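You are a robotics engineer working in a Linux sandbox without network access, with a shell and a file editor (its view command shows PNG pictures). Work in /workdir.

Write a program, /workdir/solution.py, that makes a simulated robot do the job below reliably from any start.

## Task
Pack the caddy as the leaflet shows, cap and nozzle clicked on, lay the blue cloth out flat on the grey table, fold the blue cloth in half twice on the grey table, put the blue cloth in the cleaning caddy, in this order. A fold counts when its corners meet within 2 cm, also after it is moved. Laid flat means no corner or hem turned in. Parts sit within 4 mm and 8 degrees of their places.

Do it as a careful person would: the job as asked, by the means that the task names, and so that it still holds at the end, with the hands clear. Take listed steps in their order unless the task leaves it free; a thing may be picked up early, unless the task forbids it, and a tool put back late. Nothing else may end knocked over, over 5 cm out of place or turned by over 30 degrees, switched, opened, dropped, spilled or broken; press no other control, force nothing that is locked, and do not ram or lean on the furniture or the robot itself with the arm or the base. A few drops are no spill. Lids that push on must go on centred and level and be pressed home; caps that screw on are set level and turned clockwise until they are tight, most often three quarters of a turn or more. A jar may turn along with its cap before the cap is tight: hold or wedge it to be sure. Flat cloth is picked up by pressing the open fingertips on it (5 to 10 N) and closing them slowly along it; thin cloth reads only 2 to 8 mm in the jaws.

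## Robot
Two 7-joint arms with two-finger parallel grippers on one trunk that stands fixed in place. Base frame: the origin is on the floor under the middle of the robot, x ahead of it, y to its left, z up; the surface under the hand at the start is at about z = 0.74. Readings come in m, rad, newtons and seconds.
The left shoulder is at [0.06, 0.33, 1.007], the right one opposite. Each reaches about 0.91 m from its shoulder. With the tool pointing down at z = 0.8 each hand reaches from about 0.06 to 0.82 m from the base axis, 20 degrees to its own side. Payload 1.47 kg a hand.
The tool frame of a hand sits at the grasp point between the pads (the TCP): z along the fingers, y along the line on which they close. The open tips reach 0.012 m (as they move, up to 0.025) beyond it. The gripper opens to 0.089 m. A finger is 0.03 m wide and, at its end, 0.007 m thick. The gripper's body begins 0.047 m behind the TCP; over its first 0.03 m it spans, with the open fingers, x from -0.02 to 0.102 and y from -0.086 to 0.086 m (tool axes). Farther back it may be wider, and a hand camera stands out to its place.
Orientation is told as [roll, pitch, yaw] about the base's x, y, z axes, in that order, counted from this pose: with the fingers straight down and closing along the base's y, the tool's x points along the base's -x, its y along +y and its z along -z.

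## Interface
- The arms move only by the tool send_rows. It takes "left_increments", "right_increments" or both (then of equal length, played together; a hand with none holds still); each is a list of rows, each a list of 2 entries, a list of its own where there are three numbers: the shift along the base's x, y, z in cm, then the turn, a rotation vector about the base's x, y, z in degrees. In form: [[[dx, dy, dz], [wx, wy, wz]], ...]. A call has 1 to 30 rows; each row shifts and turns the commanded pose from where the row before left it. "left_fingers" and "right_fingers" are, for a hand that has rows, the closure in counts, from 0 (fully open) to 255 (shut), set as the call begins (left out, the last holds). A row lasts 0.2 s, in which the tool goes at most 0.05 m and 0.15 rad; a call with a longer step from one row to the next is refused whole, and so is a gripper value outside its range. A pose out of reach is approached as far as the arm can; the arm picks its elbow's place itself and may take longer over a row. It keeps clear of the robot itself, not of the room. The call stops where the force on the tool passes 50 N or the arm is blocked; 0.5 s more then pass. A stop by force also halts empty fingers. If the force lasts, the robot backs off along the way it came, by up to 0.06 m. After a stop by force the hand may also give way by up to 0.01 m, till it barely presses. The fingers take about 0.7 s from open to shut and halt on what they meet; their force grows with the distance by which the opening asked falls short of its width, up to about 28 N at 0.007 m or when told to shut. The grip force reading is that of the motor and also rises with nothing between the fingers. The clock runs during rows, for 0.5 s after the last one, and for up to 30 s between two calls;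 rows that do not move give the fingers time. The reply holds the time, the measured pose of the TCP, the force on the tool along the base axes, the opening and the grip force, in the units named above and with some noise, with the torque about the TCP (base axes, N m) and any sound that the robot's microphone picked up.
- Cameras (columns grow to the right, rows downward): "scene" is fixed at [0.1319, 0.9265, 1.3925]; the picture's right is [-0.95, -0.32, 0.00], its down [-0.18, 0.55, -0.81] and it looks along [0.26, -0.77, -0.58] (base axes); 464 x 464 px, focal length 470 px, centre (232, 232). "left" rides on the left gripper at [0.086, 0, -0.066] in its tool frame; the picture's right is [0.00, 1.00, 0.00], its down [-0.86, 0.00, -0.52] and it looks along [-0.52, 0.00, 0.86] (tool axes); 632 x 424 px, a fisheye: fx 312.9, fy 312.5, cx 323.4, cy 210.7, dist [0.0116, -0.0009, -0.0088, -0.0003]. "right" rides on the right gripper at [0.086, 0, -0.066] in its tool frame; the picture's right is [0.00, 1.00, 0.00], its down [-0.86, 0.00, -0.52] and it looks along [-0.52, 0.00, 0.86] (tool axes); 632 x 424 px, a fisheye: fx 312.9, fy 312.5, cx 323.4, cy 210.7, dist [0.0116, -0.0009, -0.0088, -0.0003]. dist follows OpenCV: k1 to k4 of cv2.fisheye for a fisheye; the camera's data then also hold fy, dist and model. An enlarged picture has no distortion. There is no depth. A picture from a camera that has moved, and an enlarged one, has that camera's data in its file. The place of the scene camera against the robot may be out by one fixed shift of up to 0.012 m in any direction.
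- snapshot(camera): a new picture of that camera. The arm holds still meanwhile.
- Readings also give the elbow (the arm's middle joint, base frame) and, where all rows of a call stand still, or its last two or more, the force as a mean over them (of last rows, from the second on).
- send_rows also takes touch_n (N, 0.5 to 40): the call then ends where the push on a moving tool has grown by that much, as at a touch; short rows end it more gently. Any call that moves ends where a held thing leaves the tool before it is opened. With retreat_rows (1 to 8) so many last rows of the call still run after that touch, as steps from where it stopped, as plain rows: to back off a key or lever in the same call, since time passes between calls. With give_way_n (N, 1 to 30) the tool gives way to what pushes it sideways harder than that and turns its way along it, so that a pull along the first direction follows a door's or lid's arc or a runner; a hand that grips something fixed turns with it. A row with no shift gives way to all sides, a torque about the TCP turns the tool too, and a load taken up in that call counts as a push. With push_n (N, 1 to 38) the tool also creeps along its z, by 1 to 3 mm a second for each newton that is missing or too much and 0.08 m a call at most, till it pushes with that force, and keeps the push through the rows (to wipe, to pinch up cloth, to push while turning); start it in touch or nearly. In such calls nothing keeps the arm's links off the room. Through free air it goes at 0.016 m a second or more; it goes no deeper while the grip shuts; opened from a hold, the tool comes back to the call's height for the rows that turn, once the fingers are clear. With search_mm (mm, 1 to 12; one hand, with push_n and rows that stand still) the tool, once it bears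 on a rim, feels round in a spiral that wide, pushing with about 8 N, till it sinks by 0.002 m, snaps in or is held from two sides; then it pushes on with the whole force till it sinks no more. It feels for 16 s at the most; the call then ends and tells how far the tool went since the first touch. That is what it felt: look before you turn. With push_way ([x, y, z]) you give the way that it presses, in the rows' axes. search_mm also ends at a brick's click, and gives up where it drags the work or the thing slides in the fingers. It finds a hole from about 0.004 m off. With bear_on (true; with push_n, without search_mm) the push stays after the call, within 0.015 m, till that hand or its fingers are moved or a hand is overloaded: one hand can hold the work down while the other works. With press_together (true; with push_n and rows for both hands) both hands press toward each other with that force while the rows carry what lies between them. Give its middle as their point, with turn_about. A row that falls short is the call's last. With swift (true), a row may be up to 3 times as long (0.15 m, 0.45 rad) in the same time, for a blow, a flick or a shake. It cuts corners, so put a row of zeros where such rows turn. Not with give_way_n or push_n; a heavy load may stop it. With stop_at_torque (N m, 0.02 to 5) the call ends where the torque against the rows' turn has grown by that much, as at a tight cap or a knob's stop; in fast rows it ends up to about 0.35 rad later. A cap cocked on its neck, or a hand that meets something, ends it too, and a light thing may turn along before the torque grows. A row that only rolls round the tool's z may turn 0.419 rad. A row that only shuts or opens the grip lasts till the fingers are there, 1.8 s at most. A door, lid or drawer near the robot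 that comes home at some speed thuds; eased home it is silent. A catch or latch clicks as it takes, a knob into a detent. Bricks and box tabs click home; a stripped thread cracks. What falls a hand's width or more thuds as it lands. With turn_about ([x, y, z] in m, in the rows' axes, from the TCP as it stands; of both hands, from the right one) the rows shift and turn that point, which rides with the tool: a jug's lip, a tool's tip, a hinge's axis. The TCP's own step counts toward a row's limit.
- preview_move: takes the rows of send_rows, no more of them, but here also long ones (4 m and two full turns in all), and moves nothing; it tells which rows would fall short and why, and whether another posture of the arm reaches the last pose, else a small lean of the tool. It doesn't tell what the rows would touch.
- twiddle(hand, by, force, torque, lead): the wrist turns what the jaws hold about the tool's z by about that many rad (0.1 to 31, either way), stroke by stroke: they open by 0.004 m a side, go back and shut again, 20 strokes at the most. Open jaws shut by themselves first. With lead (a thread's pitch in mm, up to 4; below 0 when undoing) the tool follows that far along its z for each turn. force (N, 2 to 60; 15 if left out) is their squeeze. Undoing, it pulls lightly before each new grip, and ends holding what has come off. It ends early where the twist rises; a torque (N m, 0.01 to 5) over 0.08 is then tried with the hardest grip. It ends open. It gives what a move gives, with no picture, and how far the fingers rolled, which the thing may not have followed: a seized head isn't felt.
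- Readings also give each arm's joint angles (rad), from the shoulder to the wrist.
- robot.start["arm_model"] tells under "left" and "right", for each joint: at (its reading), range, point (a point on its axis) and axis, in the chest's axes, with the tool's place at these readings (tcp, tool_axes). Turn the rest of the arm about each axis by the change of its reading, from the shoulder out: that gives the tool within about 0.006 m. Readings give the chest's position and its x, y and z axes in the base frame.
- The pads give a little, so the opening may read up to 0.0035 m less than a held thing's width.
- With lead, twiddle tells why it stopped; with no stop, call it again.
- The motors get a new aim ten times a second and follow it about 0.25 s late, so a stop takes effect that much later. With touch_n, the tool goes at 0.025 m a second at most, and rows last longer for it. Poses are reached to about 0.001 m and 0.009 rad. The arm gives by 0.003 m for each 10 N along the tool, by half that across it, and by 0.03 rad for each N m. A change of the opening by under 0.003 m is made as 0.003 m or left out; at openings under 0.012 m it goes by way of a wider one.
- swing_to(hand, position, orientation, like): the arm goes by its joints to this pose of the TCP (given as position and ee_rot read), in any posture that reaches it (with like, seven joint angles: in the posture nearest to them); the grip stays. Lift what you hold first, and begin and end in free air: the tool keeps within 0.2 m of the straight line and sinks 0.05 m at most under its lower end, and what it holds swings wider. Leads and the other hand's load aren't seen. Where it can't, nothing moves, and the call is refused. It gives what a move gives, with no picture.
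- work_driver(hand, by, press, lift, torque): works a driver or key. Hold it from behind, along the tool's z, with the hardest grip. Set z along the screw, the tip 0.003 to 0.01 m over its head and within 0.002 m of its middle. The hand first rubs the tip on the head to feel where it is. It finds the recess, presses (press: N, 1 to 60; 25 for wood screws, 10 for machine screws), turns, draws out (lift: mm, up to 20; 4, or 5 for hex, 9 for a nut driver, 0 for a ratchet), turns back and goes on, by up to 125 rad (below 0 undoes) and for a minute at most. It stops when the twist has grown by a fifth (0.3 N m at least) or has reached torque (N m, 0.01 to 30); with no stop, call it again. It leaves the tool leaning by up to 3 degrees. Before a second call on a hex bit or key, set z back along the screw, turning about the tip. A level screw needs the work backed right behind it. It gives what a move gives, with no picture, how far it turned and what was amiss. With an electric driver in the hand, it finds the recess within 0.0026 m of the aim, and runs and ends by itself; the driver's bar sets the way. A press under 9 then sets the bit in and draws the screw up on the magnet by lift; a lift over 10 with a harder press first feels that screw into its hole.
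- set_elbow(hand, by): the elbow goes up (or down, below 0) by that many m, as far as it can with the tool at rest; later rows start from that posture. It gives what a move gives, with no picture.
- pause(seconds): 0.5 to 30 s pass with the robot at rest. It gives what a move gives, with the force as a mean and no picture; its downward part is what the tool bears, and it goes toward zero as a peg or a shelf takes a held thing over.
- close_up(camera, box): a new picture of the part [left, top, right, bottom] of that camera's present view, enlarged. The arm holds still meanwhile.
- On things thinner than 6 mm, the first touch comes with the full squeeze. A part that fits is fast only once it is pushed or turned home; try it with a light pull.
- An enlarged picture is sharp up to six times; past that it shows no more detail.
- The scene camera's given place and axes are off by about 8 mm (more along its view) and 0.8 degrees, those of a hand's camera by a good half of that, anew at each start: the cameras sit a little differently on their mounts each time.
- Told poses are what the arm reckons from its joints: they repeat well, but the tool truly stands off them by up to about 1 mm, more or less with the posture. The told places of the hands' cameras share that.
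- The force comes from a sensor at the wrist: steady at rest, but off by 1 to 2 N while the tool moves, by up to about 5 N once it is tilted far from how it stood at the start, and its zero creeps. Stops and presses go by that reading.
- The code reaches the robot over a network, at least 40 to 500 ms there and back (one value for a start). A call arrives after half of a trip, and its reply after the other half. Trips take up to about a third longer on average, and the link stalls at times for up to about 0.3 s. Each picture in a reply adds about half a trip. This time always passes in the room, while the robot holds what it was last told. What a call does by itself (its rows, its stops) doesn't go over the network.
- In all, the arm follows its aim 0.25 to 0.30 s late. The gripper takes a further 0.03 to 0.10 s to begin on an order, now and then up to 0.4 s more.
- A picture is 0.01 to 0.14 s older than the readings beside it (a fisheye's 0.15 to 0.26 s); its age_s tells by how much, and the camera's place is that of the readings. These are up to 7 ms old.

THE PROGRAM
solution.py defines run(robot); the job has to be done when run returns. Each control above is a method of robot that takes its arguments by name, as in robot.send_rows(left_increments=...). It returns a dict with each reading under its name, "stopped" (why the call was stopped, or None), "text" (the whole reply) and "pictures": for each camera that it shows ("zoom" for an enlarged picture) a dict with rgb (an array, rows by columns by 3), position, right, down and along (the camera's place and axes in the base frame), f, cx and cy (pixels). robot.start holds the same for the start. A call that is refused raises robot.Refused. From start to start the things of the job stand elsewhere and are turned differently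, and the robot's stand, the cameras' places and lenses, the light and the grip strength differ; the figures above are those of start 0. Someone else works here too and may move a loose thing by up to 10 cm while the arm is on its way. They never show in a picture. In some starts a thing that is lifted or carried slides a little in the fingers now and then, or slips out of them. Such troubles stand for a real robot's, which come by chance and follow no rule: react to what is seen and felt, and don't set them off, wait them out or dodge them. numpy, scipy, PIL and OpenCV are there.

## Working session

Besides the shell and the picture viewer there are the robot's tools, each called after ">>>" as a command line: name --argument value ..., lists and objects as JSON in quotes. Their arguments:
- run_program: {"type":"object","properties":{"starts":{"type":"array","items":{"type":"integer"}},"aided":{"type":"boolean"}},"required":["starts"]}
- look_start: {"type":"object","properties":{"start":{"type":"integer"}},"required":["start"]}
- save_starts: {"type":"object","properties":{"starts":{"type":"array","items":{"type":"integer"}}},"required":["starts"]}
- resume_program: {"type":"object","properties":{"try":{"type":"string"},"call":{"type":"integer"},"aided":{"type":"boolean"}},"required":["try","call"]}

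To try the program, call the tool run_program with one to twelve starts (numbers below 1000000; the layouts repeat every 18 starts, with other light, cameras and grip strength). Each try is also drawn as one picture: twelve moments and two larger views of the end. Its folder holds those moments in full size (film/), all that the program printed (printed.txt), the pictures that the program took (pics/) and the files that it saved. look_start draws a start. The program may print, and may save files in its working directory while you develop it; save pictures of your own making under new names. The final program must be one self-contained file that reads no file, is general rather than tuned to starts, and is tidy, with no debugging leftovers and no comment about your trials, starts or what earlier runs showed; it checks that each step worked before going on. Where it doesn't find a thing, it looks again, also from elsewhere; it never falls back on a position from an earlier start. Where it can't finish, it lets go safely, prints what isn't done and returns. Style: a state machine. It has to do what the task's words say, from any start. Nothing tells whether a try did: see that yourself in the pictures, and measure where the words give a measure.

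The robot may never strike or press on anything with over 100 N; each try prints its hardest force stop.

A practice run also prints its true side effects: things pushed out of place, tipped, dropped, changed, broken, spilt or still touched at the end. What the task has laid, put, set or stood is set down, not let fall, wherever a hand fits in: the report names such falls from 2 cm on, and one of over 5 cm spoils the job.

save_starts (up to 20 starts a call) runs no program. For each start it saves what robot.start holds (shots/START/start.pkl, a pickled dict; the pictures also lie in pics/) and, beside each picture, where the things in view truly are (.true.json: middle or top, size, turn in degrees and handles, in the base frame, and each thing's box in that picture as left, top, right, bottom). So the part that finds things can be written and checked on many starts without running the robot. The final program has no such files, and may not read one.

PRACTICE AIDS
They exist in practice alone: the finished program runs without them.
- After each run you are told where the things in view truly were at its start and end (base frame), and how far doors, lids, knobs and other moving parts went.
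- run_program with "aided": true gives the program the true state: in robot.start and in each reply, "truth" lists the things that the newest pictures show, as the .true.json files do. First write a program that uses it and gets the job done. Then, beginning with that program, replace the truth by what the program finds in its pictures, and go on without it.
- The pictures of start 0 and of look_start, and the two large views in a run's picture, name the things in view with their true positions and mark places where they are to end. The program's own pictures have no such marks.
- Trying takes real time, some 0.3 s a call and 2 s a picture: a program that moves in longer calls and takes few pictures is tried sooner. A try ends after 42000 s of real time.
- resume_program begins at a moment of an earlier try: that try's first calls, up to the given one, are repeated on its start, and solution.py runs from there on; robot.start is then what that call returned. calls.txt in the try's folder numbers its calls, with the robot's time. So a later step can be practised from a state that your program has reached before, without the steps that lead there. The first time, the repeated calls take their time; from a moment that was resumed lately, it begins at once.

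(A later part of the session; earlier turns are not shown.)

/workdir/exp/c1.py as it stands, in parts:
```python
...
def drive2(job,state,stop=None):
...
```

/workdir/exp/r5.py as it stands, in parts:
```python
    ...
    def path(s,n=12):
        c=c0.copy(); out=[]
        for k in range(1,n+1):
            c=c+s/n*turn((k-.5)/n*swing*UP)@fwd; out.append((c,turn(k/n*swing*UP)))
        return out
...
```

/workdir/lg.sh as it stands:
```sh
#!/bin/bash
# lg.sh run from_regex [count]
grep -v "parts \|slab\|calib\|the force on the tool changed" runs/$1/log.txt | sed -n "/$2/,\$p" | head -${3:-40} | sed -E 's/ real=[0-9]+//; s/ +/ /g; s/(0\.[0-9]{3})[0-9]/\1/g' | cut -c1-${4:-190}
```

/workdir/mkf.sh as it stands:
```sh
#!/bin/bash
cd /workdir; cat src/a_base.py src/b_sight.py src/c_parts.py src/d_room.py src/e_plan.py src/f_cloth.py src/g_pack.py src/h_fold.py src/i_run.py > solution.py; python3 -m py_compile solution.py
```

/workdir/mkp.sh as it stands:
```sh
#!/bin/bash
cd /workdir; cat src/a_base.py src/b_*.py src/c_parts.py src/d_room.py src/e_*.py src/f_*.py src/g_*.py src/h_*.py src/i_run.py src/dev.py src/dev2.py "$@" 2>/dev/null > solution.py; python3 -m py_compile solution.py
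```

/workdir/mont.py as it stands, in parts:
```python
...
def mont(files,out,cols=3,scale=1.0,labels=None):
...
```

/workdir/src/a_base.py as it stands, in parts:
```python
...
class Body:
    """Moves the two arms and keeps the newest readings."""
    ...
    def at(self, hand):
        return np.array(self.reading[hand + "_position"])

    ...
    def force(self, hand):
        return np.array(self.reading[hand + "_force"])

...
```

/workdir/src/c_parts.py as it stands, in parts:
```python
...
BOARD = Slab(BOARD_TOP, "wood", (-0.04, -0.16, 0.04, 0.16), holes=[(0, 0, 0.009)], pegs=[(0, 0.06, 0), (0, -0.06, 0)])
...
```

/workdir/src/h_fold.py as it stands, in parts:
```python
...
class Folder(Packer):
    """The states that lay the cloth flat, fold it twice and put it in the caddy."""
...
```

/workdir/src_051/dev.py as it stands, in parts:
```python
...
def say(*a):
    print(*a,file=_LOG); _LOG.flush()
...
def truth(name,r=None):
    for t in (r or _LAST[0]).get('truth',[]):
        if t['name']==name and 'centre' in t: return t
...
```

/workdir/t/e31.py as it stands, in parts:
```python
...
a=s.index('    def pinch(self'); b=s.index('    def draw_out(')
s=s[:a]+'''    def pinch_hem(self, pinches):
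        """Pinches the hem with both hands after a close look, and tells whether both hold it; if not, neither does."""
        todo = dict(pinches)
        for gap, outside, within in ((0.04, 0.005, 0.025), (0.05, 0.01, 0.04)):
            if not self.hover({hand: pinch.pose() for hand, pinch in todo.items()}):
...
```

>>> run_program --starts '[100,101,102,103,104,105,106,107,108,109,110,111]' --aided false

```text
start 100: the program ran to its end; ended at 495 s after 245 calls; force stops 0; side effects: none; picture: runs/052_start100/film.png
truly, at the start (base frame, m): cleaning caddy middle [0.448, -0.497, 0.755], turned 4.0 degrees; screen spray middle [0.3, 0.389, 0.758], turned -108.0 degrees; keyboard brush middle [0.518, 0.302, 0.802], turned -108.0 degrees; air blower middle [0.626, 0.145, 0.766], turned 155.0 degrees; spray cap middle [0.469, 0.416, 0.755], turned 111.0 degrees; blower nozzle middle [0.536, 0.235, 0.746], turned 39.0 degrees; blue cloth middle [0.441, 0.042, 0.761], its own corners [[0.474, 0.15, 0.741], [0.4, 0.071, 0.741], [0.377, -0.086, 0.741], [0.559, 0.046, 0.745]], 24% lying open; grey table top [0.595, -0.085, 0.74], turned 90.0 degrees; cleaning caddy top [0.45, -0.533, 0.745], turned 4.0 degrees; parts board middle [0.518, 0.302, 0.753], turned -108.0 degrees
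truly, at the end (base frame, m): cleaning caddy middle [0.448, -0.497, 0.755], turned 3.0 degrees; screen spray middle [0.357, -0.384, 0.798], turned 64.0 degrees; keyboard brush middle [0.442, -0.379, 0.802], turned 132.0 degrees; air blower middle [0.527, -0.374, 0.792], turned 121.0 degrees; spray cap middle [0.357, -0.384, 0.843], turned 14.0 degrees; blower nozzle middle [0.527, -0.374, 0.853], turned 73.0 degrees; blue cloth middle [0.457, -0.56, 0.749], its own corners [[0.546, -0.638, 0.749], [0.547, -0.637, 0.756], [0.547, -0.637, 0.758], [0.547, -0.64, 0.746]], 26% lying open; grey table top [0.595, -0.085, 0.74], turned 90.0 degrees; cleaning caddy top [0.45, -0.533, 0.745], turned 3.0 degrees; blue plug middle [0.482, -0.879, 0.746], turned 0.0 degrees
truly, parts that move: cardboard file low inner wall turns from 90 (shut) to 0 (open) degrees: -0 at the start, -0 to -0 on the way, -0 at the end

start 101: the program ran to its end; ended at 599 s after 275 calls; force stops 1, the hardest at 62 N; side effects: none; picture: runs/052_start101/film.png
truly, at the start (base frame, m): cleaning caddy middle [0.45, -0.466, 0.755], turned -26.0 degrees; screen spray middle [0.576, 0.209, 0.758], turned 9.0 degrees; keyboard brush middle [0.425, 0.297, 0.802], turned -81.0 degrees; air blower middle [0.523, 0.431, 0.766], turned 2.0 degrees; spray cap middle [0.256, 0.221, 0.754], turned -57.0 degrees; blower nozzle middle [0.334, 0.277, 0.764], turned 93.0 degrees; blue cloth middle [0.369, -0.01, 0.761], its own corners [[0.395, 0.085, 0.741], [0.307, 0.003, 0.741], [0.332, -0.136, 0.741], [0.456, 0.043, 0.741]], 25% lying open; grey table top [0.595, -0.085, 0.74], turned 90.0 degrees; cleaning caddy top [0.434, -0.498, 0.745], turned -26.0 degrees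; parts board middle [0.425, 0.297, 0.753], turned -81.0 degrees; caddy leaflet middle [0.858, -0.063, 0.873], turned -94.0 degrees
truly, at the end (base frame, m): cleaning caddy middle [0.452, -0.465, 0.755], turned -26.0 degrees; screen spray middle [0.428, -0.322, 0.798], turned 46.0 degrees; keyboard brush middle [0.504, -0.358, 0.802], turned -110.0 degrees; air blower middle [0.581, -0.395, 0.792], turned -63.0 degrees; spray cap middle [0.428, -0.322, 0.843], turned -100.0 degrees; blower nozzle middle [0.581, -0.395, 0.853], turned -177.0 degrees; blue cloth middle [0.446, -0.528, 0.749], its own corners [[0.472, -0.64, 0.758], [0.467, -0.638, 0.767], [0.469, -0.638, 0.769], [0.473, -0.639, 0.746]], 26% lying open; grey table top [0.595, -0.085, 0.74], turned 90.0 degrees; cleaning caddy top [0.437, -0.497, 0.745], turned -26.0 degrees; blue plug middle [0.482, -0.879, 0.746], turned 0.0 degrees
truly, parts that move: cardboard file first side low ear turns from 90 (shut) to 0 (open) degrees: 0 at the start, 0 to 0 on the way, 0 at the end; cardboard file second side low ear turns from 90 (shut) to 0 (open) degrees: 0 at the start, 0 to 0 on the way, 0 at the end; cardboard file low outer wall turns from 90 (shut) to 0 (open) degrees: 0 at the start, 0 to 0 on the way, 0 at the end; cardboard file low wall top turns from 90 (shut) to 0 (open) degrees: -0 at the start, -0 to -0 on the way, -0 at the end; cardboard file low inner wall turns from 90 (shut) to 0 (open) degrees: -0 at the start, -0 to -0 on the way, -0 at the end

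start 102: the program ran to its end; ended at 562 s after 234 calls; force stops 0; side effects: none; picture: runs/052_start102/film.png
truly, at the start (base frame, m): cleaning caddy middle [0.446, -0.427, 0.755], turned 46.0 degrees; screen spray middle [0.567, 0.428, 0.759], turned 169.0 degrees; keyboard brush middle [0.512, 0.303, 0.802], turned -100.0 degrees; air blower middle [0.731, 0.195, 0.766], turned 20.0 degrees; spray cap middle [0.648, 0.318, 0.773], turned -69.0 degrees; blower nozzle middle [0.424, 0.266, 0.746], turned -140.0 degrees; blue cloth middle [0.493, -0.031, 0.763], its own corners [[0.51, 0.071, 0.741], [0.452, -0.034, 0.741], [0.469, -0.177, 0.741], [0.566, 0.043, 0.747]], 26% lying open; grey table top [0.595, -0.085, 0.74], turned 90.0 degrees; cleaning caddy top [0.472, -0.452, 0.745], turned 46.0 degrees; parts board middle [0.512, 0.303, 0.753], turned -100.0 degrees
truly, at the end (base frame, m): cleaning caddy middle [0.447, -0.428, 0.755], turned 47.0 degrees; screen spray middle [0.303, -0.409, 0.798], turned -40.0 degrees; keyboard brush middle [0.362, -0.347, 0.802], turned -146.0 degrees; air blower middle [0.42, -0.284, 0.792], turned -79.0 degrees; spray cap middle [0.303, -0.409, 0.843], turned -106.0 degrees; blower nozzle middle [0.42, -0.284, 0.853], turned 57.0 degrees; blue cloth middle [0.497, -0.472, 0.749], its own corners [[0.617, -0.466, 0.752], [0.613, -0.47, 0.76], [0.611, -0.47, 0.761], [0.616, -0.466, 0.747]], 26% lying open; grey table top [0.595, -0.085, 0.74], turned 90.0 degrees; cleaning caddy top [0.473, -0.453, 0.745], turned 47.0 degrees; blue plug middle [0.482, -0.879, 0.746], turned 0.0 degrees
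truly, parts that move: cardboard file low inner wall turns from 90 (shut) to 0 (open) degrees: -0 at the start, -0 to -0 on the way, -0 at the end

start 103: the program ran to its end; ended at 515 s after 226 calls; force stops 0; side effects: none; picture: runs/052_start103/film.png
truly, at the start (base frame, m): cleaning caddy middle [0.453, -0.346, 0.755], turned 119.0 degrees; screen spray middle [0.36, 0.147, 0.759], turned 4.0 degrees; keyboard brush middle [0.382, 0.275, 0.802], turned -84.0 degrees; air blower middle [0.533, 0.298, 0.805], turned -96.0 degrees; spray cap middle [0.454, 0.306, 0.773], turned -95.0 degrees; blower nozzle middle [0.348, 0.271, 0.764], turned 99.0 degrees; blue cloth middle [0.392, -0.056, 0.763], its own corners [[0.403, 0.055, 0.741], [0.338, -0.037, 0.741], [0.352, -0.171, 0.741], [0.481, 0.006, 0.741]], 23% lying open; grey table top [0.595, -0.085, 0.74], turned 90.0 degrees; cleaning caddy top [0.484, -0.329, 0.745], turned 119.0 degrees; parts board middle [0.382, 0.275, 0.753], turned -84.0 degrees
truly, at the end (base frame, m): cleaning caddy middle [0.452, -0.349, 0.755], turned 118.0 degrees; screen spray middle [0.386, -0.478, 0.798], turned 176.0 degrees; keyboard brush middle [0.347, -0.403, 0.802], turned -40.0 degrees; air blower middle [0.309, -0.327, 0.792], turned -141.0 degrees; spray cap middle [0.386, -0.478, 0.843], turned 175.0 degrees; blower nozzle middle [0.309, -0.327, 0.853], turned 29.0 degrees; blue cloth middle [0.509, -0.334, 0.748], its own corners [[0.619, -0.38, 0.75], [0.616, -0.383, 0.759], [0.615, -0.378, 0.76], [0.618, -0.379, 0.746]], 27% lying open; grey table top [0.595, -0.085, 0.74], turned 90.0 degrees; cleaning caddy top [0.484, -0.332, 0.745], turned 118.0 degrees; blue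 plug middle [0.482, -0.879, 0.746], turned 0.0 degrees
truly, parts that move: light switch rocker turns from -7 (shut) to 7 (open) degrees: 7 at the start, 7 to 7 on the way, 7 at the end

start 104: the program ran to its end; ended at 433 s after 206 calls; force stops 0; side effects: none; picture: runs/052_start104/film.png
truly, at the start (base frame, m): cleaning caddy middle [0.457, -0.304, 0.755], turned 121.0 degrees; screen spray middle [0.438, 0.257, 0.758], turned 174.0 degrees; keyboard brush middle [0.421, 0.372, 0.802], turned -98.0 degrees; air blower middle [0.562, 0.317, 0.805], turned -147.0 degrees; spray cap middle [0.478, 0.438, 0.754], turned 126.0 degrees; blower nozzle middle [0.553, 0.422, 0.746], turned 152.0 degrees; blue cloth middle [0.391, 0.142, 0.757], its own corners [[0.431, 0.231, 0.741], [0.339, 0.173, 0.741], [0.301, 0.052, 0.741], [0.519, 0.174, 0.744]], 29% lying open; grey table top [0.595, 0.015, 0.74], turned 90.0 degrees; cleaning caddy top [0.488, -0.286, 0.745], turned 121.0 degrees; parts board middle [0.421, 0.372, 0.753], turned -98.0 degrees
truly, at the end (base frame, m): cleaning caddy middle [0.457, -0.304, 0.755], turned 121.0 degrees; screen spray middle [0.398, -0.437, 0.798], turned 159.0 degrees; keyboard brush middle [0.355, -0.365, 0.802], turned -143.0 degrees; air blower middle [0.312, -0.291, 0.792], turned 151.0 degrees; spray cap middle [0.398, -0.437, 0.843], turned 142.0 degrees; blower nozzle middle [0.312, -0.291, 0.853], turned -60.0 degrees; blue cloth middle [0.506, -0.302, 0.749], its own corners [[0.625, -0.328, 0.748], [0.618, -0.333, 0.756], [0.615, -0.327, 0.762], [0.624, -0.327, 0.746]], 27% lying open; grey table top [0.595, 0.015, 0.74], turned 90.0 degrees; cleaning caddy top [0.488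, -0.286, 0.745], turned 121.0 degrees; blue plug middle [0.482, -0.78, 0.746], turned 0.0 degrees; parts board middle [0.422, 0.372, 0.753], turned -98.0 degrees; blue plug middle [0.534, -0.788, 0.746], turned 0.0 degrees
truly, parts that move: cardboard file low outer wall turns from 90 (shut) to 0 (open) degrees: 0 at the start, 0 to 0 on the way, 0 at the end; cardboard file low wall top turns from 90 (shut) to 0 (open) degrees: -0 at the start, -0 to -0 on the way, -0 at the end; cardboard file low inner wall turns from 90 (shut) to 0 (open) degrees: -0 at the start, -0 to -0 on the way, -0 at the end

start 105: the program ran to its end; ended at 385 s after 185 calls; force stops 0; side effects: none; picture: runs/052_start105/film.png
truly, at the start (base frame, m): cleaning caddy middle [0.44, -0.427, 0.755], turned -82.0 degrees; screen spray middle [0.369, 0.281, 0.811], turned -76.0 degrees; keyboard brush middle [0.488, 0.251, 0.802], turned -96.0 degrees; air blower middle [0.643, 0.229, 0.805], turned 50.0 degrees; spray cap middle [0.438, 0.325, 0.754], turned 174.0 degrees; blower nozzle middle [0.42, 0.223, 0.764], turned -133.0 degrees; blue cloth middle [0.462, 0.008, 0.76], its own corners [[0.506, 0.095, 0.741], [0.416, 0.042, 0.741], [0.382, -0.106, 0.741], [0.585, 0.013, 0.744]], 27% lying open; grey table top [0.595, -0.085, 0.74], turned 90.0 degrees; cleaning caddy top [0.404, -0.432, 0.745], turned -82.0 degrees; parts board middle [0.488, 0.251, 0.753], turned -96.0 degrees
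truly, at the end (base frame, m): cleaning caddy middle [0.44, -0.427, 0.755], turned -82.0 degrees; screen spray middle [0.544, -0.326, 0.798], turned -136.0 degrees; keyboard brush middle [0.557, -0.411, 0.802], turned -141.0 degrees; air blower middle [0.569, -0.494, 0.792], turned 49.0 degrees; spray cap middle [0.544, -0.326, 0.843], turned 74.0 degrees; blower nozzle middle [0.569, -0.494, 0.853], turned -103.0 degrees; blue cloth middle [0.385, -0.423, 0.751], its own corners [[0.299, -0.341, 0.748], [0.301, -0.339, 0.756], [0.303, -0.341, 0.762], [0.301, -0.35, 0.746]], 26% lying open; grey table top [0.595, -0.085, 0.74], turned 90.0 degrees; cleaning caddy top [0.404, -0.432, 0.745], turned -82.0 degrees; blue plug middle [0.482, -0.879, 0.746], turned 0.0 degrees
truly, parts that move: cardboard file low outer wall turns from 90 (shut) to 0 (open) degrees: 0 at the start, 0 to 0 on the way, 0 at the end; cardboard file low wall top turns from 90 (shut) to 0 (open) degrees: -0 at the start, -0 to -0 on the way, -0 at the end; cardboard file low inner wall turns from 90 (shut) to 0 (open) degrees: -0 at the start, -0 to -0 on the way, -0 at the end

start 106: the program ran to its end; ended at 511 s after 229 calls; force stops 0; side effects: none; picture: runs/052_start106/film.png
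truly, at the start (base frame, m): cleaning caddy middle [0.447, -0.447, 0.755], turned 39.0 degrees; screen spray middle [0.449, 0.298, 0.811], turned -95.0 degrees; keyboard brush middle [0.387, 0.304, 0.802], turned -95.0 degrees; air blower middle [0.243, 0.428, 0.766], turned -8.0 degrees; spray cap middle [0.255, 0.278, 0.773], turned 152.0 degrees; blower nozzle middle [0.344, 0.345, 0.764], turned 89.0 degrees; blue cloth middle [0.454, -0.088, 0.761], its own corners [[0.472, 0.016, 0.741], [0.422, -0.083, 0.741], [0.406, -0.22, 0.741], [0.557, -0.029, 0.742]], 27% lying open; grey table top [0.595, -0.085, 0.74], turned 90.0 degrees; cleaning caddy top [0.469, -0.475, 0.745], turned 39.0 degrees; parts board middle [0.387, 0.304, 0.753], turned -95.0 degrees
truly, at the end (base frame, m): cleaning caddy middle [0.447, -0.447, 0.755], turned 39.0 degrees; screen spray middle [0.306, -0.407, 0.798], turned -64.0 degrees; keyboard brush middle [0.372, -0.356, 0.802], turned -128.0 degrees; air blower middle [0.44, -0.302, 0.792], turned 132.0 degrees; spray cap middle [0.306, -0.407, 0.843], turned 85.0 degrees; blower nozzle middle [0.44, -0.302, 0.853], turned 13.0 degrees; blue cloth middle [0.49, -0.488, 0.749], its own corners [[0.607, -0.509, 0.751], [0.605, -0.508, 0.757], [0.604, -0.504, 0.757], [0.607, -0.51, 0.746]], 27% lying open; grey table top [0.595, -0.085, 0.74], turned 90.0 degrees; cleaning caddy top [0.469, -0.476, 0.745], turned 39.0 degrees; blue plug middle [0.482, -0.879, 0.746], turned 0.0 degrees

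start 107: the program ran to its end; ended at 421 s after 204 calls; force stops 0; side effects: none; picture: runs/052_start107/film.png
truly, at the start (base frame, m): cleaning caddy middle [0.434, -0.47, 0.755], turned 94.0 degrees; screen spray middle [0.387, 0.134, 0.758], turned -3.0 degrees; keyboard brush middle [0.375, 0.266, 0.802], turned -92.0 degrees; air blower middle [0.486, 0.373, 0.766], turned 166.0 degrees; spray cap middle [0.472, 0.245, 0.773], turned 160.0 degrees; blower nozzle middle [0.396, 0.301, 0.764], turned -120.0 degrees; blue cloth middle [0.444, -0.077, 0.762], its own corners [[0.463, 0.032, 0.741], [0.378, -0.064, 0.741], [0.397, -0.206, 0.741], [0.536, -0.008, 0.742]], 27% lying open; grey table top [0.595, -0.085, 0.74], turned 90.0 degrees; cleaning caddy top [0.47, -0.467, 0.745], turned 94.0 degrees; parts board middle [0.375, 0.266, 0.753], turned -92.0 degrees
truly, at the end (base frame, m): cleaning caddy middle [0.434, -0.469, 0.755], turned 93.0 degrees; screen spray middle [0.321, -0.561, 0.798], turned -103.0 degrees; keyboard brush middle [0.316, -0.477, 0.802], turned -16.0 degrees; air blower middle [0.312, -0.392, 0.792], turned -93.0 degrees; spray cap middle [0.321, -0.561, 0.843], turned 49.0 degrees; blower nozzle middle [0.312, -0.392, 0.853], turned 28.0 degrees; blue cloth middle [0.494, -0.477, 0.749], its own corners [[0.571, -0.567, 0.748], [0.57, -0.566, 0.757], [0.573, -0.562, 0.759], [0.572, -0.564, 0.746]], 26% lying open; grey table top [0.595, -0.085, 0.74], turned 90.0 degrees; cleaning caddy top [0.47, -0.467, 0.745], turned 93.0 degrees; blue plug middle [0.482, -0.879, 0.746], turned 0.0 degrees
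truly, parts that move: cardboard file low inner wall turns from 90 (shut) to 0 (open) degrees: -0 at the start, -0 to -0 on the way, -0 at the end

start 108: the program ran to its end; ended at 417 s after 197 calls; force stops 0; side effects: none; picture: runs/052_start108/film.png
truly, at the start (base frame, m): cleaning caddy middle [0.472, -0.429, 0.755], turned 90.0 degrees; screen spray middle [0.522, 0.172, 0.758], turned -156.0 degrees; keyboard brush middle [0.402, 0.252, 0.802], turned -66.0 degrees; air blower middle [0.544, 0.315, 0.805], turned 124.0 degrees; spray cap middle [0.347, 0.208, 0.773], turned 173.0 degrees; blower nozzle middle [0.436, 0.308, 0.764], turned -93.0 degrees; blue cloth middle [0.446, -0.007, 0.761], its own corners [[0.474, 0.104, 0.741], [0.386, -0.002, 0.741], [0.39, -0.12, 0.741], [0.54, 0.032, 0.744]], 24% lying open; grey table top [0.595, -0.085, 0.74], turned 90.0 degrees; cleaning caddy top [0.508, -0.429, 0.745], turned 90.0 degrees; parts board middle [0.402, 0.252, 0.753], turned -66.0 degrees; caddy leaflet middle [0.837, -0.078, 0.873], turned -96.0 degrees
truly, at the end (base frame, m): cleaning caddy middle [0.471, -0.429, 0.755], turned 89.0 degrees; screen spray middle [0.351, -0.512, 0.798], turned 178.0 degrees; keyboard brush middle [0.353, -0.427, 0.802], turned -65.0 degrees; air blower middle [0.353, -0.342, 0.792], turned 80.0 degrees; spray cap middle [0.351, -0.512, 0.843], turned 68.0 degrees; blower nozzle middle [0.353, -0.342, 0.853], turned 21.0 degrees; blue cloth middle [0.524, -0.445, 0.75], its own corners [[0.592, -0.547, 0.759], [0.583, -0.538, 0.754], [0.58, -0.54, 0.755], [0.595, -0.542, 0.746]], 27% lying open; grey table top [0.595, -0.085, 0.74], turned 90.0 degrees; cleaning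 caddy top [0.507, -0.429, 0.745], turned 89.0 degrees; blue plug middle [0.482, -0.879, 0.746], turned 0.0 degrees
truly, parts that move: cardboard file low outer wall turns from 90 (shut) to 0 (open) degrees: 0 at the start, 0 to 0 on the way, 0 at the end; cardboard file low wall top turns from 90 (shut) to 0 (open) degrees: -0 at the start, -0 to -0 on the way, -0 at the end; cardboard file low inner wall turns from 90 (shut) to 0 (open) degrees: -0 at the start, -0 to -0 on the way, -0 at the end

start 109: the program ran to its end; ended at 540 s after 240 calls; force stops 0; side effects: none; picture: runs/052_start109/film.png
truly, at the start (base frame, m): cleaning caddy middle [0.453, -0.323, 0.755], turned -135.0 degrees; screen spray middle [0.612, 0.462, 0.759], turned 4.0 degrees; keyboard brush middle [0.486, 0.341, 0.802], turned -87.0 degrees; air blower middle [0.639, 0.314, 0.805], turned 128.0 degrees; spray cap middle [0.362, 0.298, 0.773], turned -163.0 degrees; blower nozzle middle [0.346, 0.393, 0.746], turned 98.0 degrees; blue cloth middle [0.441, 0.025, 0.761], its own corners [[0.445, 0.136, 0.741], [0.406, 0.023, 0.741], [0.403, -0.119, 0.741], [0.537, 0.071, 0.742]], 24% lying open; grey table top [0.595, 0.015, 0.74], turned 90.0 degrees; cleaning caddy top [0.427, -0.297, 0.745], turned -135.0 degrees; teal t-shirt middle [0.813, -0.385, 0.776], its own corners (two of the hem, then the upper outer ends) [[0.734, -0.39, 0.745], [0.806, -0.382, 0.745], [0.862, -0.484, 0.745], [0.758, -0.309, 0.745]], the middle of its top edge [0.897, -0.408, 0.749], 20% lying open; returns basket middle [0.81, -0.395, 0.76], turned -90.0 degrees; parts board middle [0.486, 0.341, 0.753], turned -87.0 degrees; caddy leaflet middle [0.837, 0.023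, 0.873], turned -87.0 degrees
truly, at the end (base frame, m): cleaning caddy middle [0.453, -0.321, 0.755], turned -136.0 degrees; screen spray middle [0.595, -0.347, 0.798], turned 105.0 degrees; keyboard brush middle [0.535, -0.405, 0.802], turned -100.0 degrees; air blower middle [0.474, -0.465, 0.792], turned -11.0 degrees; spray cap middle [0.595, -0.347, 0.843], turned 139.0 degrees; blower nozzle middle [0.474, -0.465, 0.853], turned 63.0 degrees; blue cloth middle [0.406, -0.284, 0.749], its own corners [[0.293, -0.267, 0.762], [0.287, -0.278, 0.761], [0.289, -0.281, 0.76], [0.293, -0.267, 0.747]], 27% lying open; grey table top [0.595, 0.015, 0.74], turned 90.0 degrees; cleaning caddy top [0.428, -0.295, 0.745], turned -136.0 degrees; blue plug middle [0.482, -0.779, 0.746], turned 0.0 degrees; blue plug middle [0.534, -0.787, 0.746], turned 0.0 degrees

start 110: the program ran to its end; ended at 519 s after 236 calls; force stops 0; side effects: none; picture: runs/052_start110/film.png
truly, at the start (base frame, m): cleaning caddy middle [0.472, -0.366, 0.755], turned 159.0 degrees; screen spray middle [0.449, 0.275, 0.811], turned -51.0 degrees; keyboard brush middle [0.394, 0.294, 0.802], turned -82.0 degrees; air blower middle [0.515, 0.429, 0.766], turned -172.0 degrees; spray cap middle [0.215, 0.195, 0.755], turned 109.0 degrees; blower nozzle middle [0.335, 0.322, 0.764], turned 75.0 degrees; blue cloth middle [0.444, -0.023, 0.762], its own corners [[0.472, 0.076, 0.741], [0.383, -0.019, 0.741], [0.402, -0.145, 0.741], [0.524, 0.034, 0.741]], 24% lying open; grey table top [0.595, -0.085, 0.74], turned 90.0 degrees; cleaning caddy top [0.485, -0.333, 0.745], turned 159.0 degrees; parts board middle [0.394, 0.294, 0.753], turned -82.0 degrees
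truly, at the end (base frame, m): cleaning caddy middle [0.473, -0.367, 0.755], turned 159.0 degrees; screen spray middle [0.509, -0.508, 0.798], turned -111.0 degrees; keyboard brush middle [0.43, -0.477, 0.802], turned -144.0 degrees; air blower middle [0.351, -0.446, 0.792], turned 9.0 degrees; spray cap middle [0.509, -0.508, 0.843], turned 110.0 degrees; blower nozzle middle [0.351, -0.446, 0.853], turned -58.0 degrees; blue cloth middle [0.5, -0.316, 0.749], its own corners [[0.614, -0.286, 0.748], [0.614, -0.285, 0.758], [0.611, -0.281, 0.759], [0.609, -0.286, 0.746]], 26% lying open; grey table top [0.595, -0.085, 0.74], turned 90.0 degrees; cleaning caddy top [0.486, -0.333, 0.745], turned 159.0 degrees; blue plug middle [0.482, -0.879, 0.746], turned 0.0 degrees
truly, parts that move: cardboard file low inner wall turns from 90 (shut) to 0 (open) degrees: -0 at the start, -0 to -0 on the way, -0 at the end; cardboard file low wall top turns from 90 (shut) to 0 (open) degrees: -0 at the start, -0 to -0 on the way, -0 at the end; cardboard file low outer wall turns from 90 (shut) to 0 (open) degrees: 0 at the start, 0 to 0 on the way, 0 at the end

start 111: the program ran to its end; ended at 583 s after 250 calls; force stops 0; side effects: none; picture: runs/052_start111/film.png
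truly, at the start (base frame, m): cleaning caddy middle [0.467, -0.447, 0.755], turned 127.0 degrees; screen spray middle [0.473, 0.212, 0.811], turned 85.0 degrees; keyboard brush middle [0.42, 0.249, 0.802], turned -102.0 degrees; air blower middle [0.56, 0.236, 0.805], turned -67.0 degrees; spray cap middle [0.302, 0.248, 0.773], turned 34.0 degrees; blower nozzle middle [0.343, 0.19, 0.746], turned -178.0 degrees; blue cloth middle [0.359, -0.024, 0.76], its own corners [[0.404, 0.068, 0.741], [0.307, 0.009, 0.741], [0.276, -0.134, 0.741], [0.471, -0.032, 0.741]], 25% lying open; grey table top [0.595, -0.085, 0.74], turned 90.0 degrees; cleaning caddy top [0.496, -0.425, 0.745], turned 127.0 degrees; parts board middle [0.42, 0.249, 0.753], turned -102.0 degrees; caddy leaflet middle [0.838, -0.096, 0.873], turned -87.0 degrees
truly, at the end (base frame, m): cleaning caddy middle [0.47, -0.451, 0.755], turned 122.0 degrees; screen spray middle [0.415, -0.586, 0.798], turned -6.0 degrees; keyboard brush middle [0.37, -0.515, 0.802], turned 178.0 degrees; air blower middle [0.325, -0.444, 0.792], turned -168.0 degrees; spray cap middle [0.415, -0.586, 0.843], turned -66.0 degrees; blower nozzle middle [0.325, -0.445, 0.853], turned 2.0 degrees; blue cloth middle [0.523, -0.432, 0.749], its own corners [[0.635, -0.471, 0.748], [0.638, -0.469, 0.757], [0.636, -0.466, 0.759], [0.632, -0.467, 0.746]], 27% lying open; grey table top [0.595, -0.085, 0.74], turned 90.0 degrees; cleaning caddy top [0.5, -0.432, 0.745], turned 122.0 degrees; blue plug middle [0.482, -0.879, 0.746], turned 0.0 degrees
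truly, parts that move: light switch rocker turns from -7 (shut) to 7 (open) degrees: 7 at the start, 7 to 7 on the way, 7 at the end
```

```bash
cd /workdir; cp solution.py v/sol_052.py; rm -rf src_052; cp -r src src_052; for d in runs/052_*; do echo $d $(cat $d/printed.txt | head -3); done; ls runs/052_start101 runs/052_start101/film; grep -n -i "stop\|force" runs/052_start101/calls.txt | head; ls runs/052_start101/pics | wc -l
```

```text
runs/052_start100
runs/052_start101
runs/052_start102
runs/052_start103
runs/052_start104
runs/052_start105
runs/052_start106
runs/052_start107
runs/052_start108
runs/052_start109
runs/052_start110
runs/052_start111
runs/052_start101:
calls.txt
film
film.png
pics
printed.txt
solution.py

runs/052_start101/film:
00_0s.png
01_29s.png
02_58s.png
03_81s.png
04_108s.png
05_137s.png
06_193s.png
07_249s.png
08_317s.png
09_397s.png
10_500s.png
11_599s.png
146
```

View /workdir/runs/052_start101/film.png

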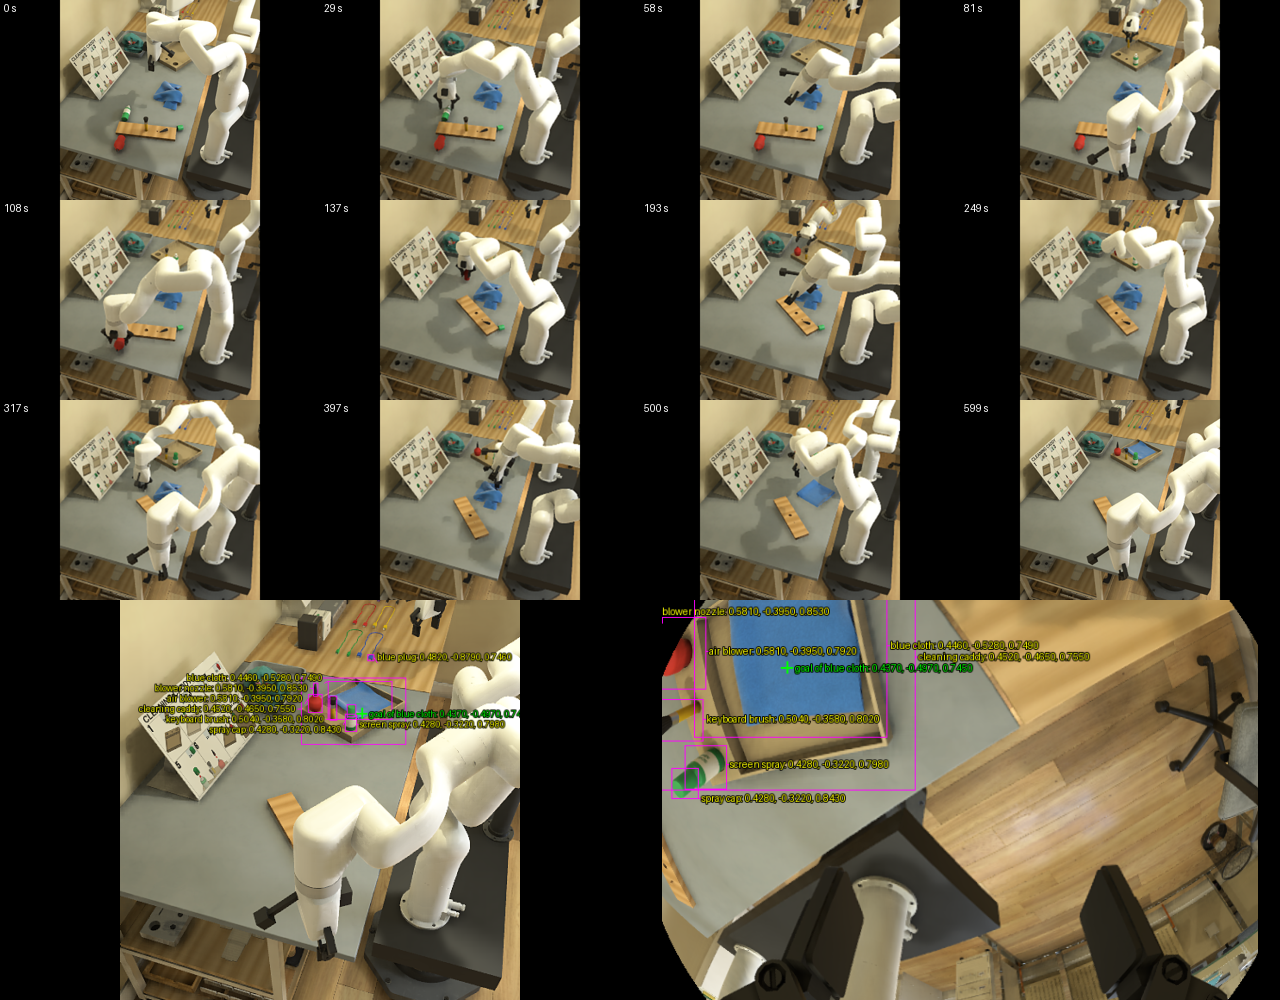

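```bash
cd /workdir; awk '$2>95 && $2<215' runs/052_start101/calls.txt | tr '\n' ';' | cut -c1-2500; echo; ls runs/052_start101/pics | grep png | tr '\n' ' '; cat mont.py
```

```text
48 101.8 s send_rows;49 105.3 s send_rows;50 105.5 s close_up;51 108.0 s send_rows;52 110.0 s send_rows;53 111.8 s send_rows;54 115.6 s send_rows;55 116.5 s send_rows;56 118.4 s send_rows;57 119.5 s send_rows;58 121.8 s send_rows;59 122.7 s send_rows;60 125.2 s send_rows;61 126.3 s send_rows;62 128.2 s send_rows;63 129.3 s send_rows;64 132.3 s send_rows;65 134.2 s send_rows;66 135.2 s send_rows;67 137.5 s send_rows;68 138.4 s send_rows;69 140.3 s send_rows;70 141.4 s send_rows;71 147.6 s send_rows;72 153.2 s send_rows;73 153.3 s snapshot;74 162.4 s send_rows;75 162.6 s close_up;76 164.5 s send_rows;77 166.4 s send_rows;78 168.3 s send_rows;79 172.0 s send_rows;80 172.2 s close_up;81 174.6 s send_rows;82 174.8 s close_up;83 176.9 s send_rows;84 178.0 s send_rows;85 183.2 s send_rows;86 184.3 s send_rows;87 186.1 s send_rows;88 187.8 s send_rows;89 188.9 s send_rows;90 189.1 s close_up;91 192.8 s send_rows;92 192.9 s snapshot;93 200.8 s send_rows;94 204.3 s send_rows;95 204.5 s close_up;96 211.4 s send_rows;97 211.6 s close_up;

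000_left.png 000_right.png 000_scene.png 003_left.png 004_zoom.png 005_zoom.png 006_right.png 007_zoom.png 008_zoom.png 010_left.png 011_right.png 016_zoom.png 023_zoom.png 028_zoom.png 035_zoom.png 038_left.png 044_zoom.png 051_zoom.png 058_zoom.png 061_left.png 065_zoom.png 094_right.png 097_zoom.png 103_zoom.png 105_zoom.png 114_zoom.png 116_left.png 121_zoom.png 123_zoom.png 135_zoom.png 140_zoom.png 145_zoom.png 154_zoom.png 156_left.png 158_zoom.png 159_left.png 162_left.png 167_zoom.png 180_zoom.png 187_zoom.png 189_zoom.png 199_zoom.png 201_left.png 202_right.png 210_left.png 211_right.png 212_zoom.png 213_zoom.png 215_zoom.png 222_zoom.png 232_zoom.png 233_right.png 235_zoom.png 236_zoom.png 244_zoom.png 245_zoom.png 249_zoom.png 250_right.png 252_zoom.png 260_zoom.png 265_zoom.png 266_right.png 270_zoom.png 273_zoom.png 275_zoom.png 283_zoom.png 290_zoom.png 291_right.png 294_zoom.png 297_zoom.png 306_zoom.png 312_right.png 317_zoom.png import sys,cv2,numpy as np
def mont(files,out,cols=3,scale=1.0,labels=None):
    ims=[cv2.imread(f) if isinstance(f,str) else f for f in files]
    if scale!=1: ims=[cv2.resize(i,None,fx=scale,fy=scale,interpolation=cv2.INTER_AREA if scale<1 else cv2.INTER_CUBIC) for i in ims]
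    h=max(i.shape[0] for i in ims); w=max(i.shape[1] for i in ims)
    rows=(len(ims)+cols-1)//cols
    M=np.zeros((rows*h,cols*w,3),np.uint8)
    for k,i in enumerate(ims):
        i=i.copy()
        l=labels[k] if labels else (files[k][-28:] if isinstance(files[k],str) else str(k))
        cv2.putText(i,l,(3,12),cv2.FONT_HERSHEY_SIMPLEX,0.4,(0,0,0),3);cv2.putText(i,l,(3,12),cv2.FONT_HERSHEY_SIMPLEX,0.4,(255,255,255),1)
        M[k//cols*h:k//cols*h+i.shape[0],k%cols*w:k%cols*w+i.shape[1]]=i
    cv2.imwrite(out,M)
if __name__=='__main__':
    mont(sys.argv[4:],sys.argv[1],int(sys.argv[2]),float(sys.argv[3]))
```

```bash
cd /workdir; d=runs/052_start101; python - <<'EOF'
import cv2,sys
sys.path.insert(0,'/workdir')
from mont import mont
d='runs/052_start101/'
fs=[d+'pics/061_left.png',d+'pics/065_zoom.png',d+'film/04_108s.png',d+'film/05_137s.png',d+'pics/094_right.png',d+'pics/097_zoom.png']
ims=[cv2.imread(f) for f in fs]; ims=[cv2.resize(i,None,fx=420/i.shape[0],fy=420/i.shape[0])[:, :520] for i in ims]
mont(ims,'v/a.png',3,1,[f[-14:] for f in fs])
EOF
```

```text
(no output)
```

View /workdir/v/a.png

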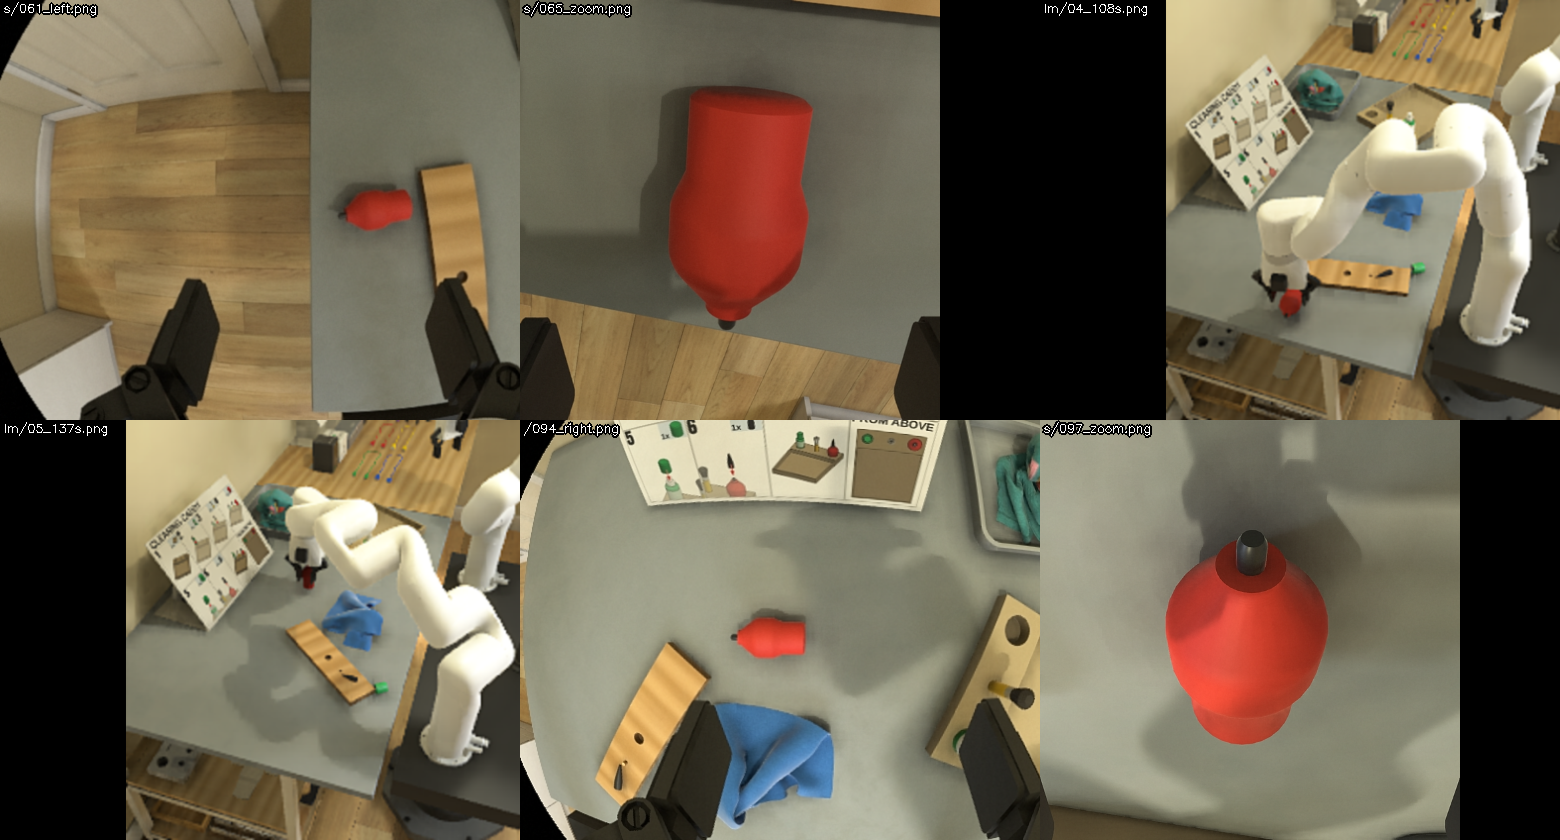

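```bash
cd /workdir; cat > exp/rigid.py <<'EOF'
_c2=Body.call
_BP=[None]
def _watch(self,name,**k):
    r=_c2(self,name,**k); t=truth('parts board',r) if 'truth' in r else None
    if t:
        now=np.r_[t['centre'][:2],t['yaw']/300]
        if _BP[0] is not None and np.abs(now-_BP[0]).max()>.004: say('   #%d BOARD MOVED'%_N[0],t['centre'],t['yaw'],'L',self.at('left'),self.force('left'))
        _BP[0]=now
    return r
Body.call=_watch
def experiment(robot):
    j=Folder(robot); drive2(j,j.look_round,'after_packing')
EOF
./mkp.sh exp/c1.py exp/rigid.py
```

```text
(no output)
```

>>> run_program --starts '[101]' --aided true

```text
start 101: the program ran to its end; ended at 328 s after 146 calls; force stops 0; side effects: none; picture: runs/053_start101/film.png
truly, at the start (base frame, m): cleaning caddy middle [0.45, -0.466, 0.755], turned -26.0 degrees; screen spray middle [0.576, 0.209, 0.758], turned 9.0 degrees; keyboard brush middle [0.425, 0.297, 0.802], turned -81.0 degrees; air blower middle [0.523, 0.431, 0.766], turned 2.0 degrees; spray cap middle [0.256, 0.221, 0.754], turned -57.0 degrees; blower nozzle middle [0.334, 0.277, 0.764], turned 93.0 degrees; blue cloth middle [0.369, -0.01, 0.761], its own corners [[0.395, 0.085, 0.741], [0.307, 0.003, 0.741], [0.332, -0.136, 0.741], [0.456, 0.043, 0.741]], 25% lying open; grey table top [0.595, -0.085, 0.74], turned 90.0 degrees; cleaning caddy top [0.434, -0.498, 0.745], turned -26.0 degrees; parts board middle [0.425, 0.297, 0.753], turned -81.0 degrees; caddy leaflet middle [0.858, -0.063, 0.873], turned -94.0 degrees
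truly, at the end (base frame, m): cleaning caddy middle [0.45, -0.466, 0.755], turned -26.0 degrees; screen spray middle [0.426, -0.322, 0.798], turned 45.0 degrees; keyboard brush middle [0.502, -0.359, 0.802], turned -111.0 degrees; air blower middle [0.579, -0.397, 0.792], turned 151.0 degrees; spray cap middle [0.426, -0.322, 0.843], turned -94.0 degrees; blower nozzle middle [0.579, -0.397, 0.853], turned -91.0 degrees; blue cloth middle [0.369, -0.011, 0.761], its own corners [[0.395, 0.085, 0.741], [0.307, 0.003, 0.741], [0.332, -0.136, 0.741], [0.456, 0.043, 0.741]], 25% lying open; grey table top [0.595, -0.085, 0.74], turned 90.0 degrees; cleaning caddy top [0.434, -0.498, 0.745], turned -26.0 degrees; teal t-shirt middle [0.813, -0.485, 0.776], its own corners (two of the hem, then the upper outer ends) [[0.734, -0.49, 0.745], [0.806, -0.482, 0.745], [0.863, -0.584, 0.745], [0.758, -0.409, 0.745]], the middle of its top edge [0.897, -0.508, 0.749], 20% lying open; returns basket middle [0.81, -0.495, 0.76], turned -90.0 degrees
truly, parts that move: cardboard file first side low ear turns from 90 (shut) to 0 (open) degrees: 0 at the start, 0 to 0 on the way, 0 at the end; cardboard file second side low ear turns from 90 (shut) to 0 (open) degrees: 0 at the start, 0 to 0 on the way, 0 at the end; cardboard file low outer wall turns from 90 (shut) to 0 (open) degrees: 0 at the start, 0 to 0 on the way, 0 at the end; cardboard file low wall top turns from 90 (shut) to 0 (open) degrees: -0 at the start, -0 to -0 on the way, -0 at the end; cardboard file low inner wall turns from 90 (shut) to 0 (open) degrees: -0 at the start, -0 to -0 on the way, -0 at the end
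5 packed 0 done t=328 open 0.25 top 71 C [[395, 85, 1], [307, 3, 1], [332, -136, 1
```

```bash
cd /workdir; ./lg.sh 053_start101 "FIND_PART blower" 28 230; grep -n "BOARD MOVED\|NOT ARR\|STOP" runs/053_start101/log.txt | cut -c1-200 | head -20
```

```text
#45 t=91.6 FIND_PART blower | r [ 0.503 -0.408 0.870] gap 88.7
#47 t=94.6 REACH_FOR_PART blower | r [ 0.503 -0.408 0.870] gap 88.7
 plan left g-82/50 1.41: az285 ln0 c0.00 o70 > az360 ln0 c0.00 o70 @0.50,0.15
 see blower s0.79 [0.522 0.431 0.766 ] t82.6 ERR[-0.7 -0. -0. ] T83
 plan left g-82/50 1.34: az279 ln0 c0.00 o70 > az360 ln0 c0.00 o70 @0.50,0.15
#50 t=106.1 GRASP_PART blower | l [0.524 0.434 0.837] gap 88.7
#53 t=112.6 CARRY_PART blower | l [0.522 0.432 0.772] gap 42.8
 #54 send_rows STOP stopped in row 15 (left hand): the held thing left the tool; the commanded pose is now the measured one
 NOT ARRIVED left [ 0.4 0.1 -0.6] q [ 0.468 0.264 -0.077 2.236 0.038 0.635 0.365] want [ 0.392 0.264 0.000 2.2324 -0.001 0.643 0.392]
#54 t=116.5 PART_DROPPED blower | l [0.496 0.150 0.801] gap 0.0
#54 t=116.5 FIND_PART blower | l [0.496 0.150 0.801] gap 0.0
#56 t=119.3 REACH_FOR_PART blower | l [0.540 0.2 1.0593] gap 88.7
 plan left g65/50 1.38: az29 ln-17 c0.06 o70 > az240 ln65 c0.28 o70 @0.52,-0.21
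 see blower s0.73 [0.613 0.183 0.765] t82.5 ERR[ 0.5 0.1 -0.1] T83
 plan left g65/50 1.27: az32 ln-17 c0.06 o70 > az240 ln65 c0.28 o70 @0.52,-0.21
#58 t=124.7 GRASP_PART blower | l [0.637 0.197 0.835] gap 88.7
#61 t=131.2 CARRY_PART blower | l [0.618 0.185 0.774] gap 42.8
 #62 send_rows STOP stopped in row 13 (left hand): the held thing left the tool; the commanded pose is now the measured one
 NOT ARRIVED left [ 67. 196.8 -20.5] q [ 0.12 0.871 0.349 1.374 0.407 1.129 -0.497] want [ 0.564 1.042 0.000 1.1717 1.2355 1.284 -2.1557]
#62 t=134.3 PART_DROPPED blower | l [ 0.585 -0.004 0.803] gap 0.0
#62 t=134.3 FIND_PART blower | l [ 0.585 -0.004 0.803] gap 0.0
#65 t=146.0 REACH_FOR_PART blower | l [0.25 0.639 1.0194] gap 88.7
 plan right g65/50 1.54: az283 ln-17 c0.78 o70 > az75 ln65 c0.37 o70 FINAL
 see blower s0.85 [ 0.480 -0.133 0.766 ] t82.7 ERR[0.9 0.1 0. ] T83
 plan right g65/50 1.95: az280 ln-17 c1.28 o59 > az75 ln65 c0.37 o70 FINAL
#67 t=155.8 GRASP_PART blower | r [ 0.506 -0.152 0.836] gap 88.7
#70 t=162.3 CARRY_PART blower | r [ 0.485 -0.139 0.778] gap 43.2
 seat True caddy s0.98 hole ERR[ 1.1 -2. -0. ]
20:   #24 send_rows STOP stopped in row 10 (left hand): the force on the tool changed by as much as was asked; the commanded pose now l
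40:   #41 send_rows STOP stopped in row 11 (right hand): the force on the tool changed by as much as was asked; the commanded pose now 
55:   #54 send_rows STOP stopped in row 15 (left hand): the held thing left the tool; the commanded pose is now the measured one
56:      NOT ARRIVED left [ 0.4  0.1 -0.6] q [ 0.468  0.264 -0.077  2.236  0.038  0.635  0.365] want [ 0.3923  0.2645  0.0002  2.2324 -0.0011  0.6432  0.3928]
67:   #62 send_rows STOP stopped in row 13 (left hand): the held thing left the tool; the commanded pose is now the measured one
68:      NOT ARRIVED left [ 67.  196.8 -20.5] q [ 0.12   0.871  0.349  1.374  0.407  1.129 -0.497] want [ 0.5649  1.042   0.0001  1.1717  1.2355  1.284  -2.1557]
83:   #76 send_rows STOP stopped in row 10 (right hand): the force on the tool changed by as much as was asked; the commanded pose now 
99:   #91 send_rows STOP stopped in row 5 (left hand): the force on the tool changed by as much as was asked; the commanded pose now li
111:   #104 send_rows STOP stopped in row 10 (left hand): the force on the tool changed by as much as was asked; the commanded pose now l
134:   #124 send_rows STOP stopped in row 5 (right hand): the force on the tool changed by as much as was asked; the commanded pose now l
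147:   #140 send_rows STOP stopped in row 4 (right hand): the force on the tool changed by as much as was asked; the commanded pose now l
```

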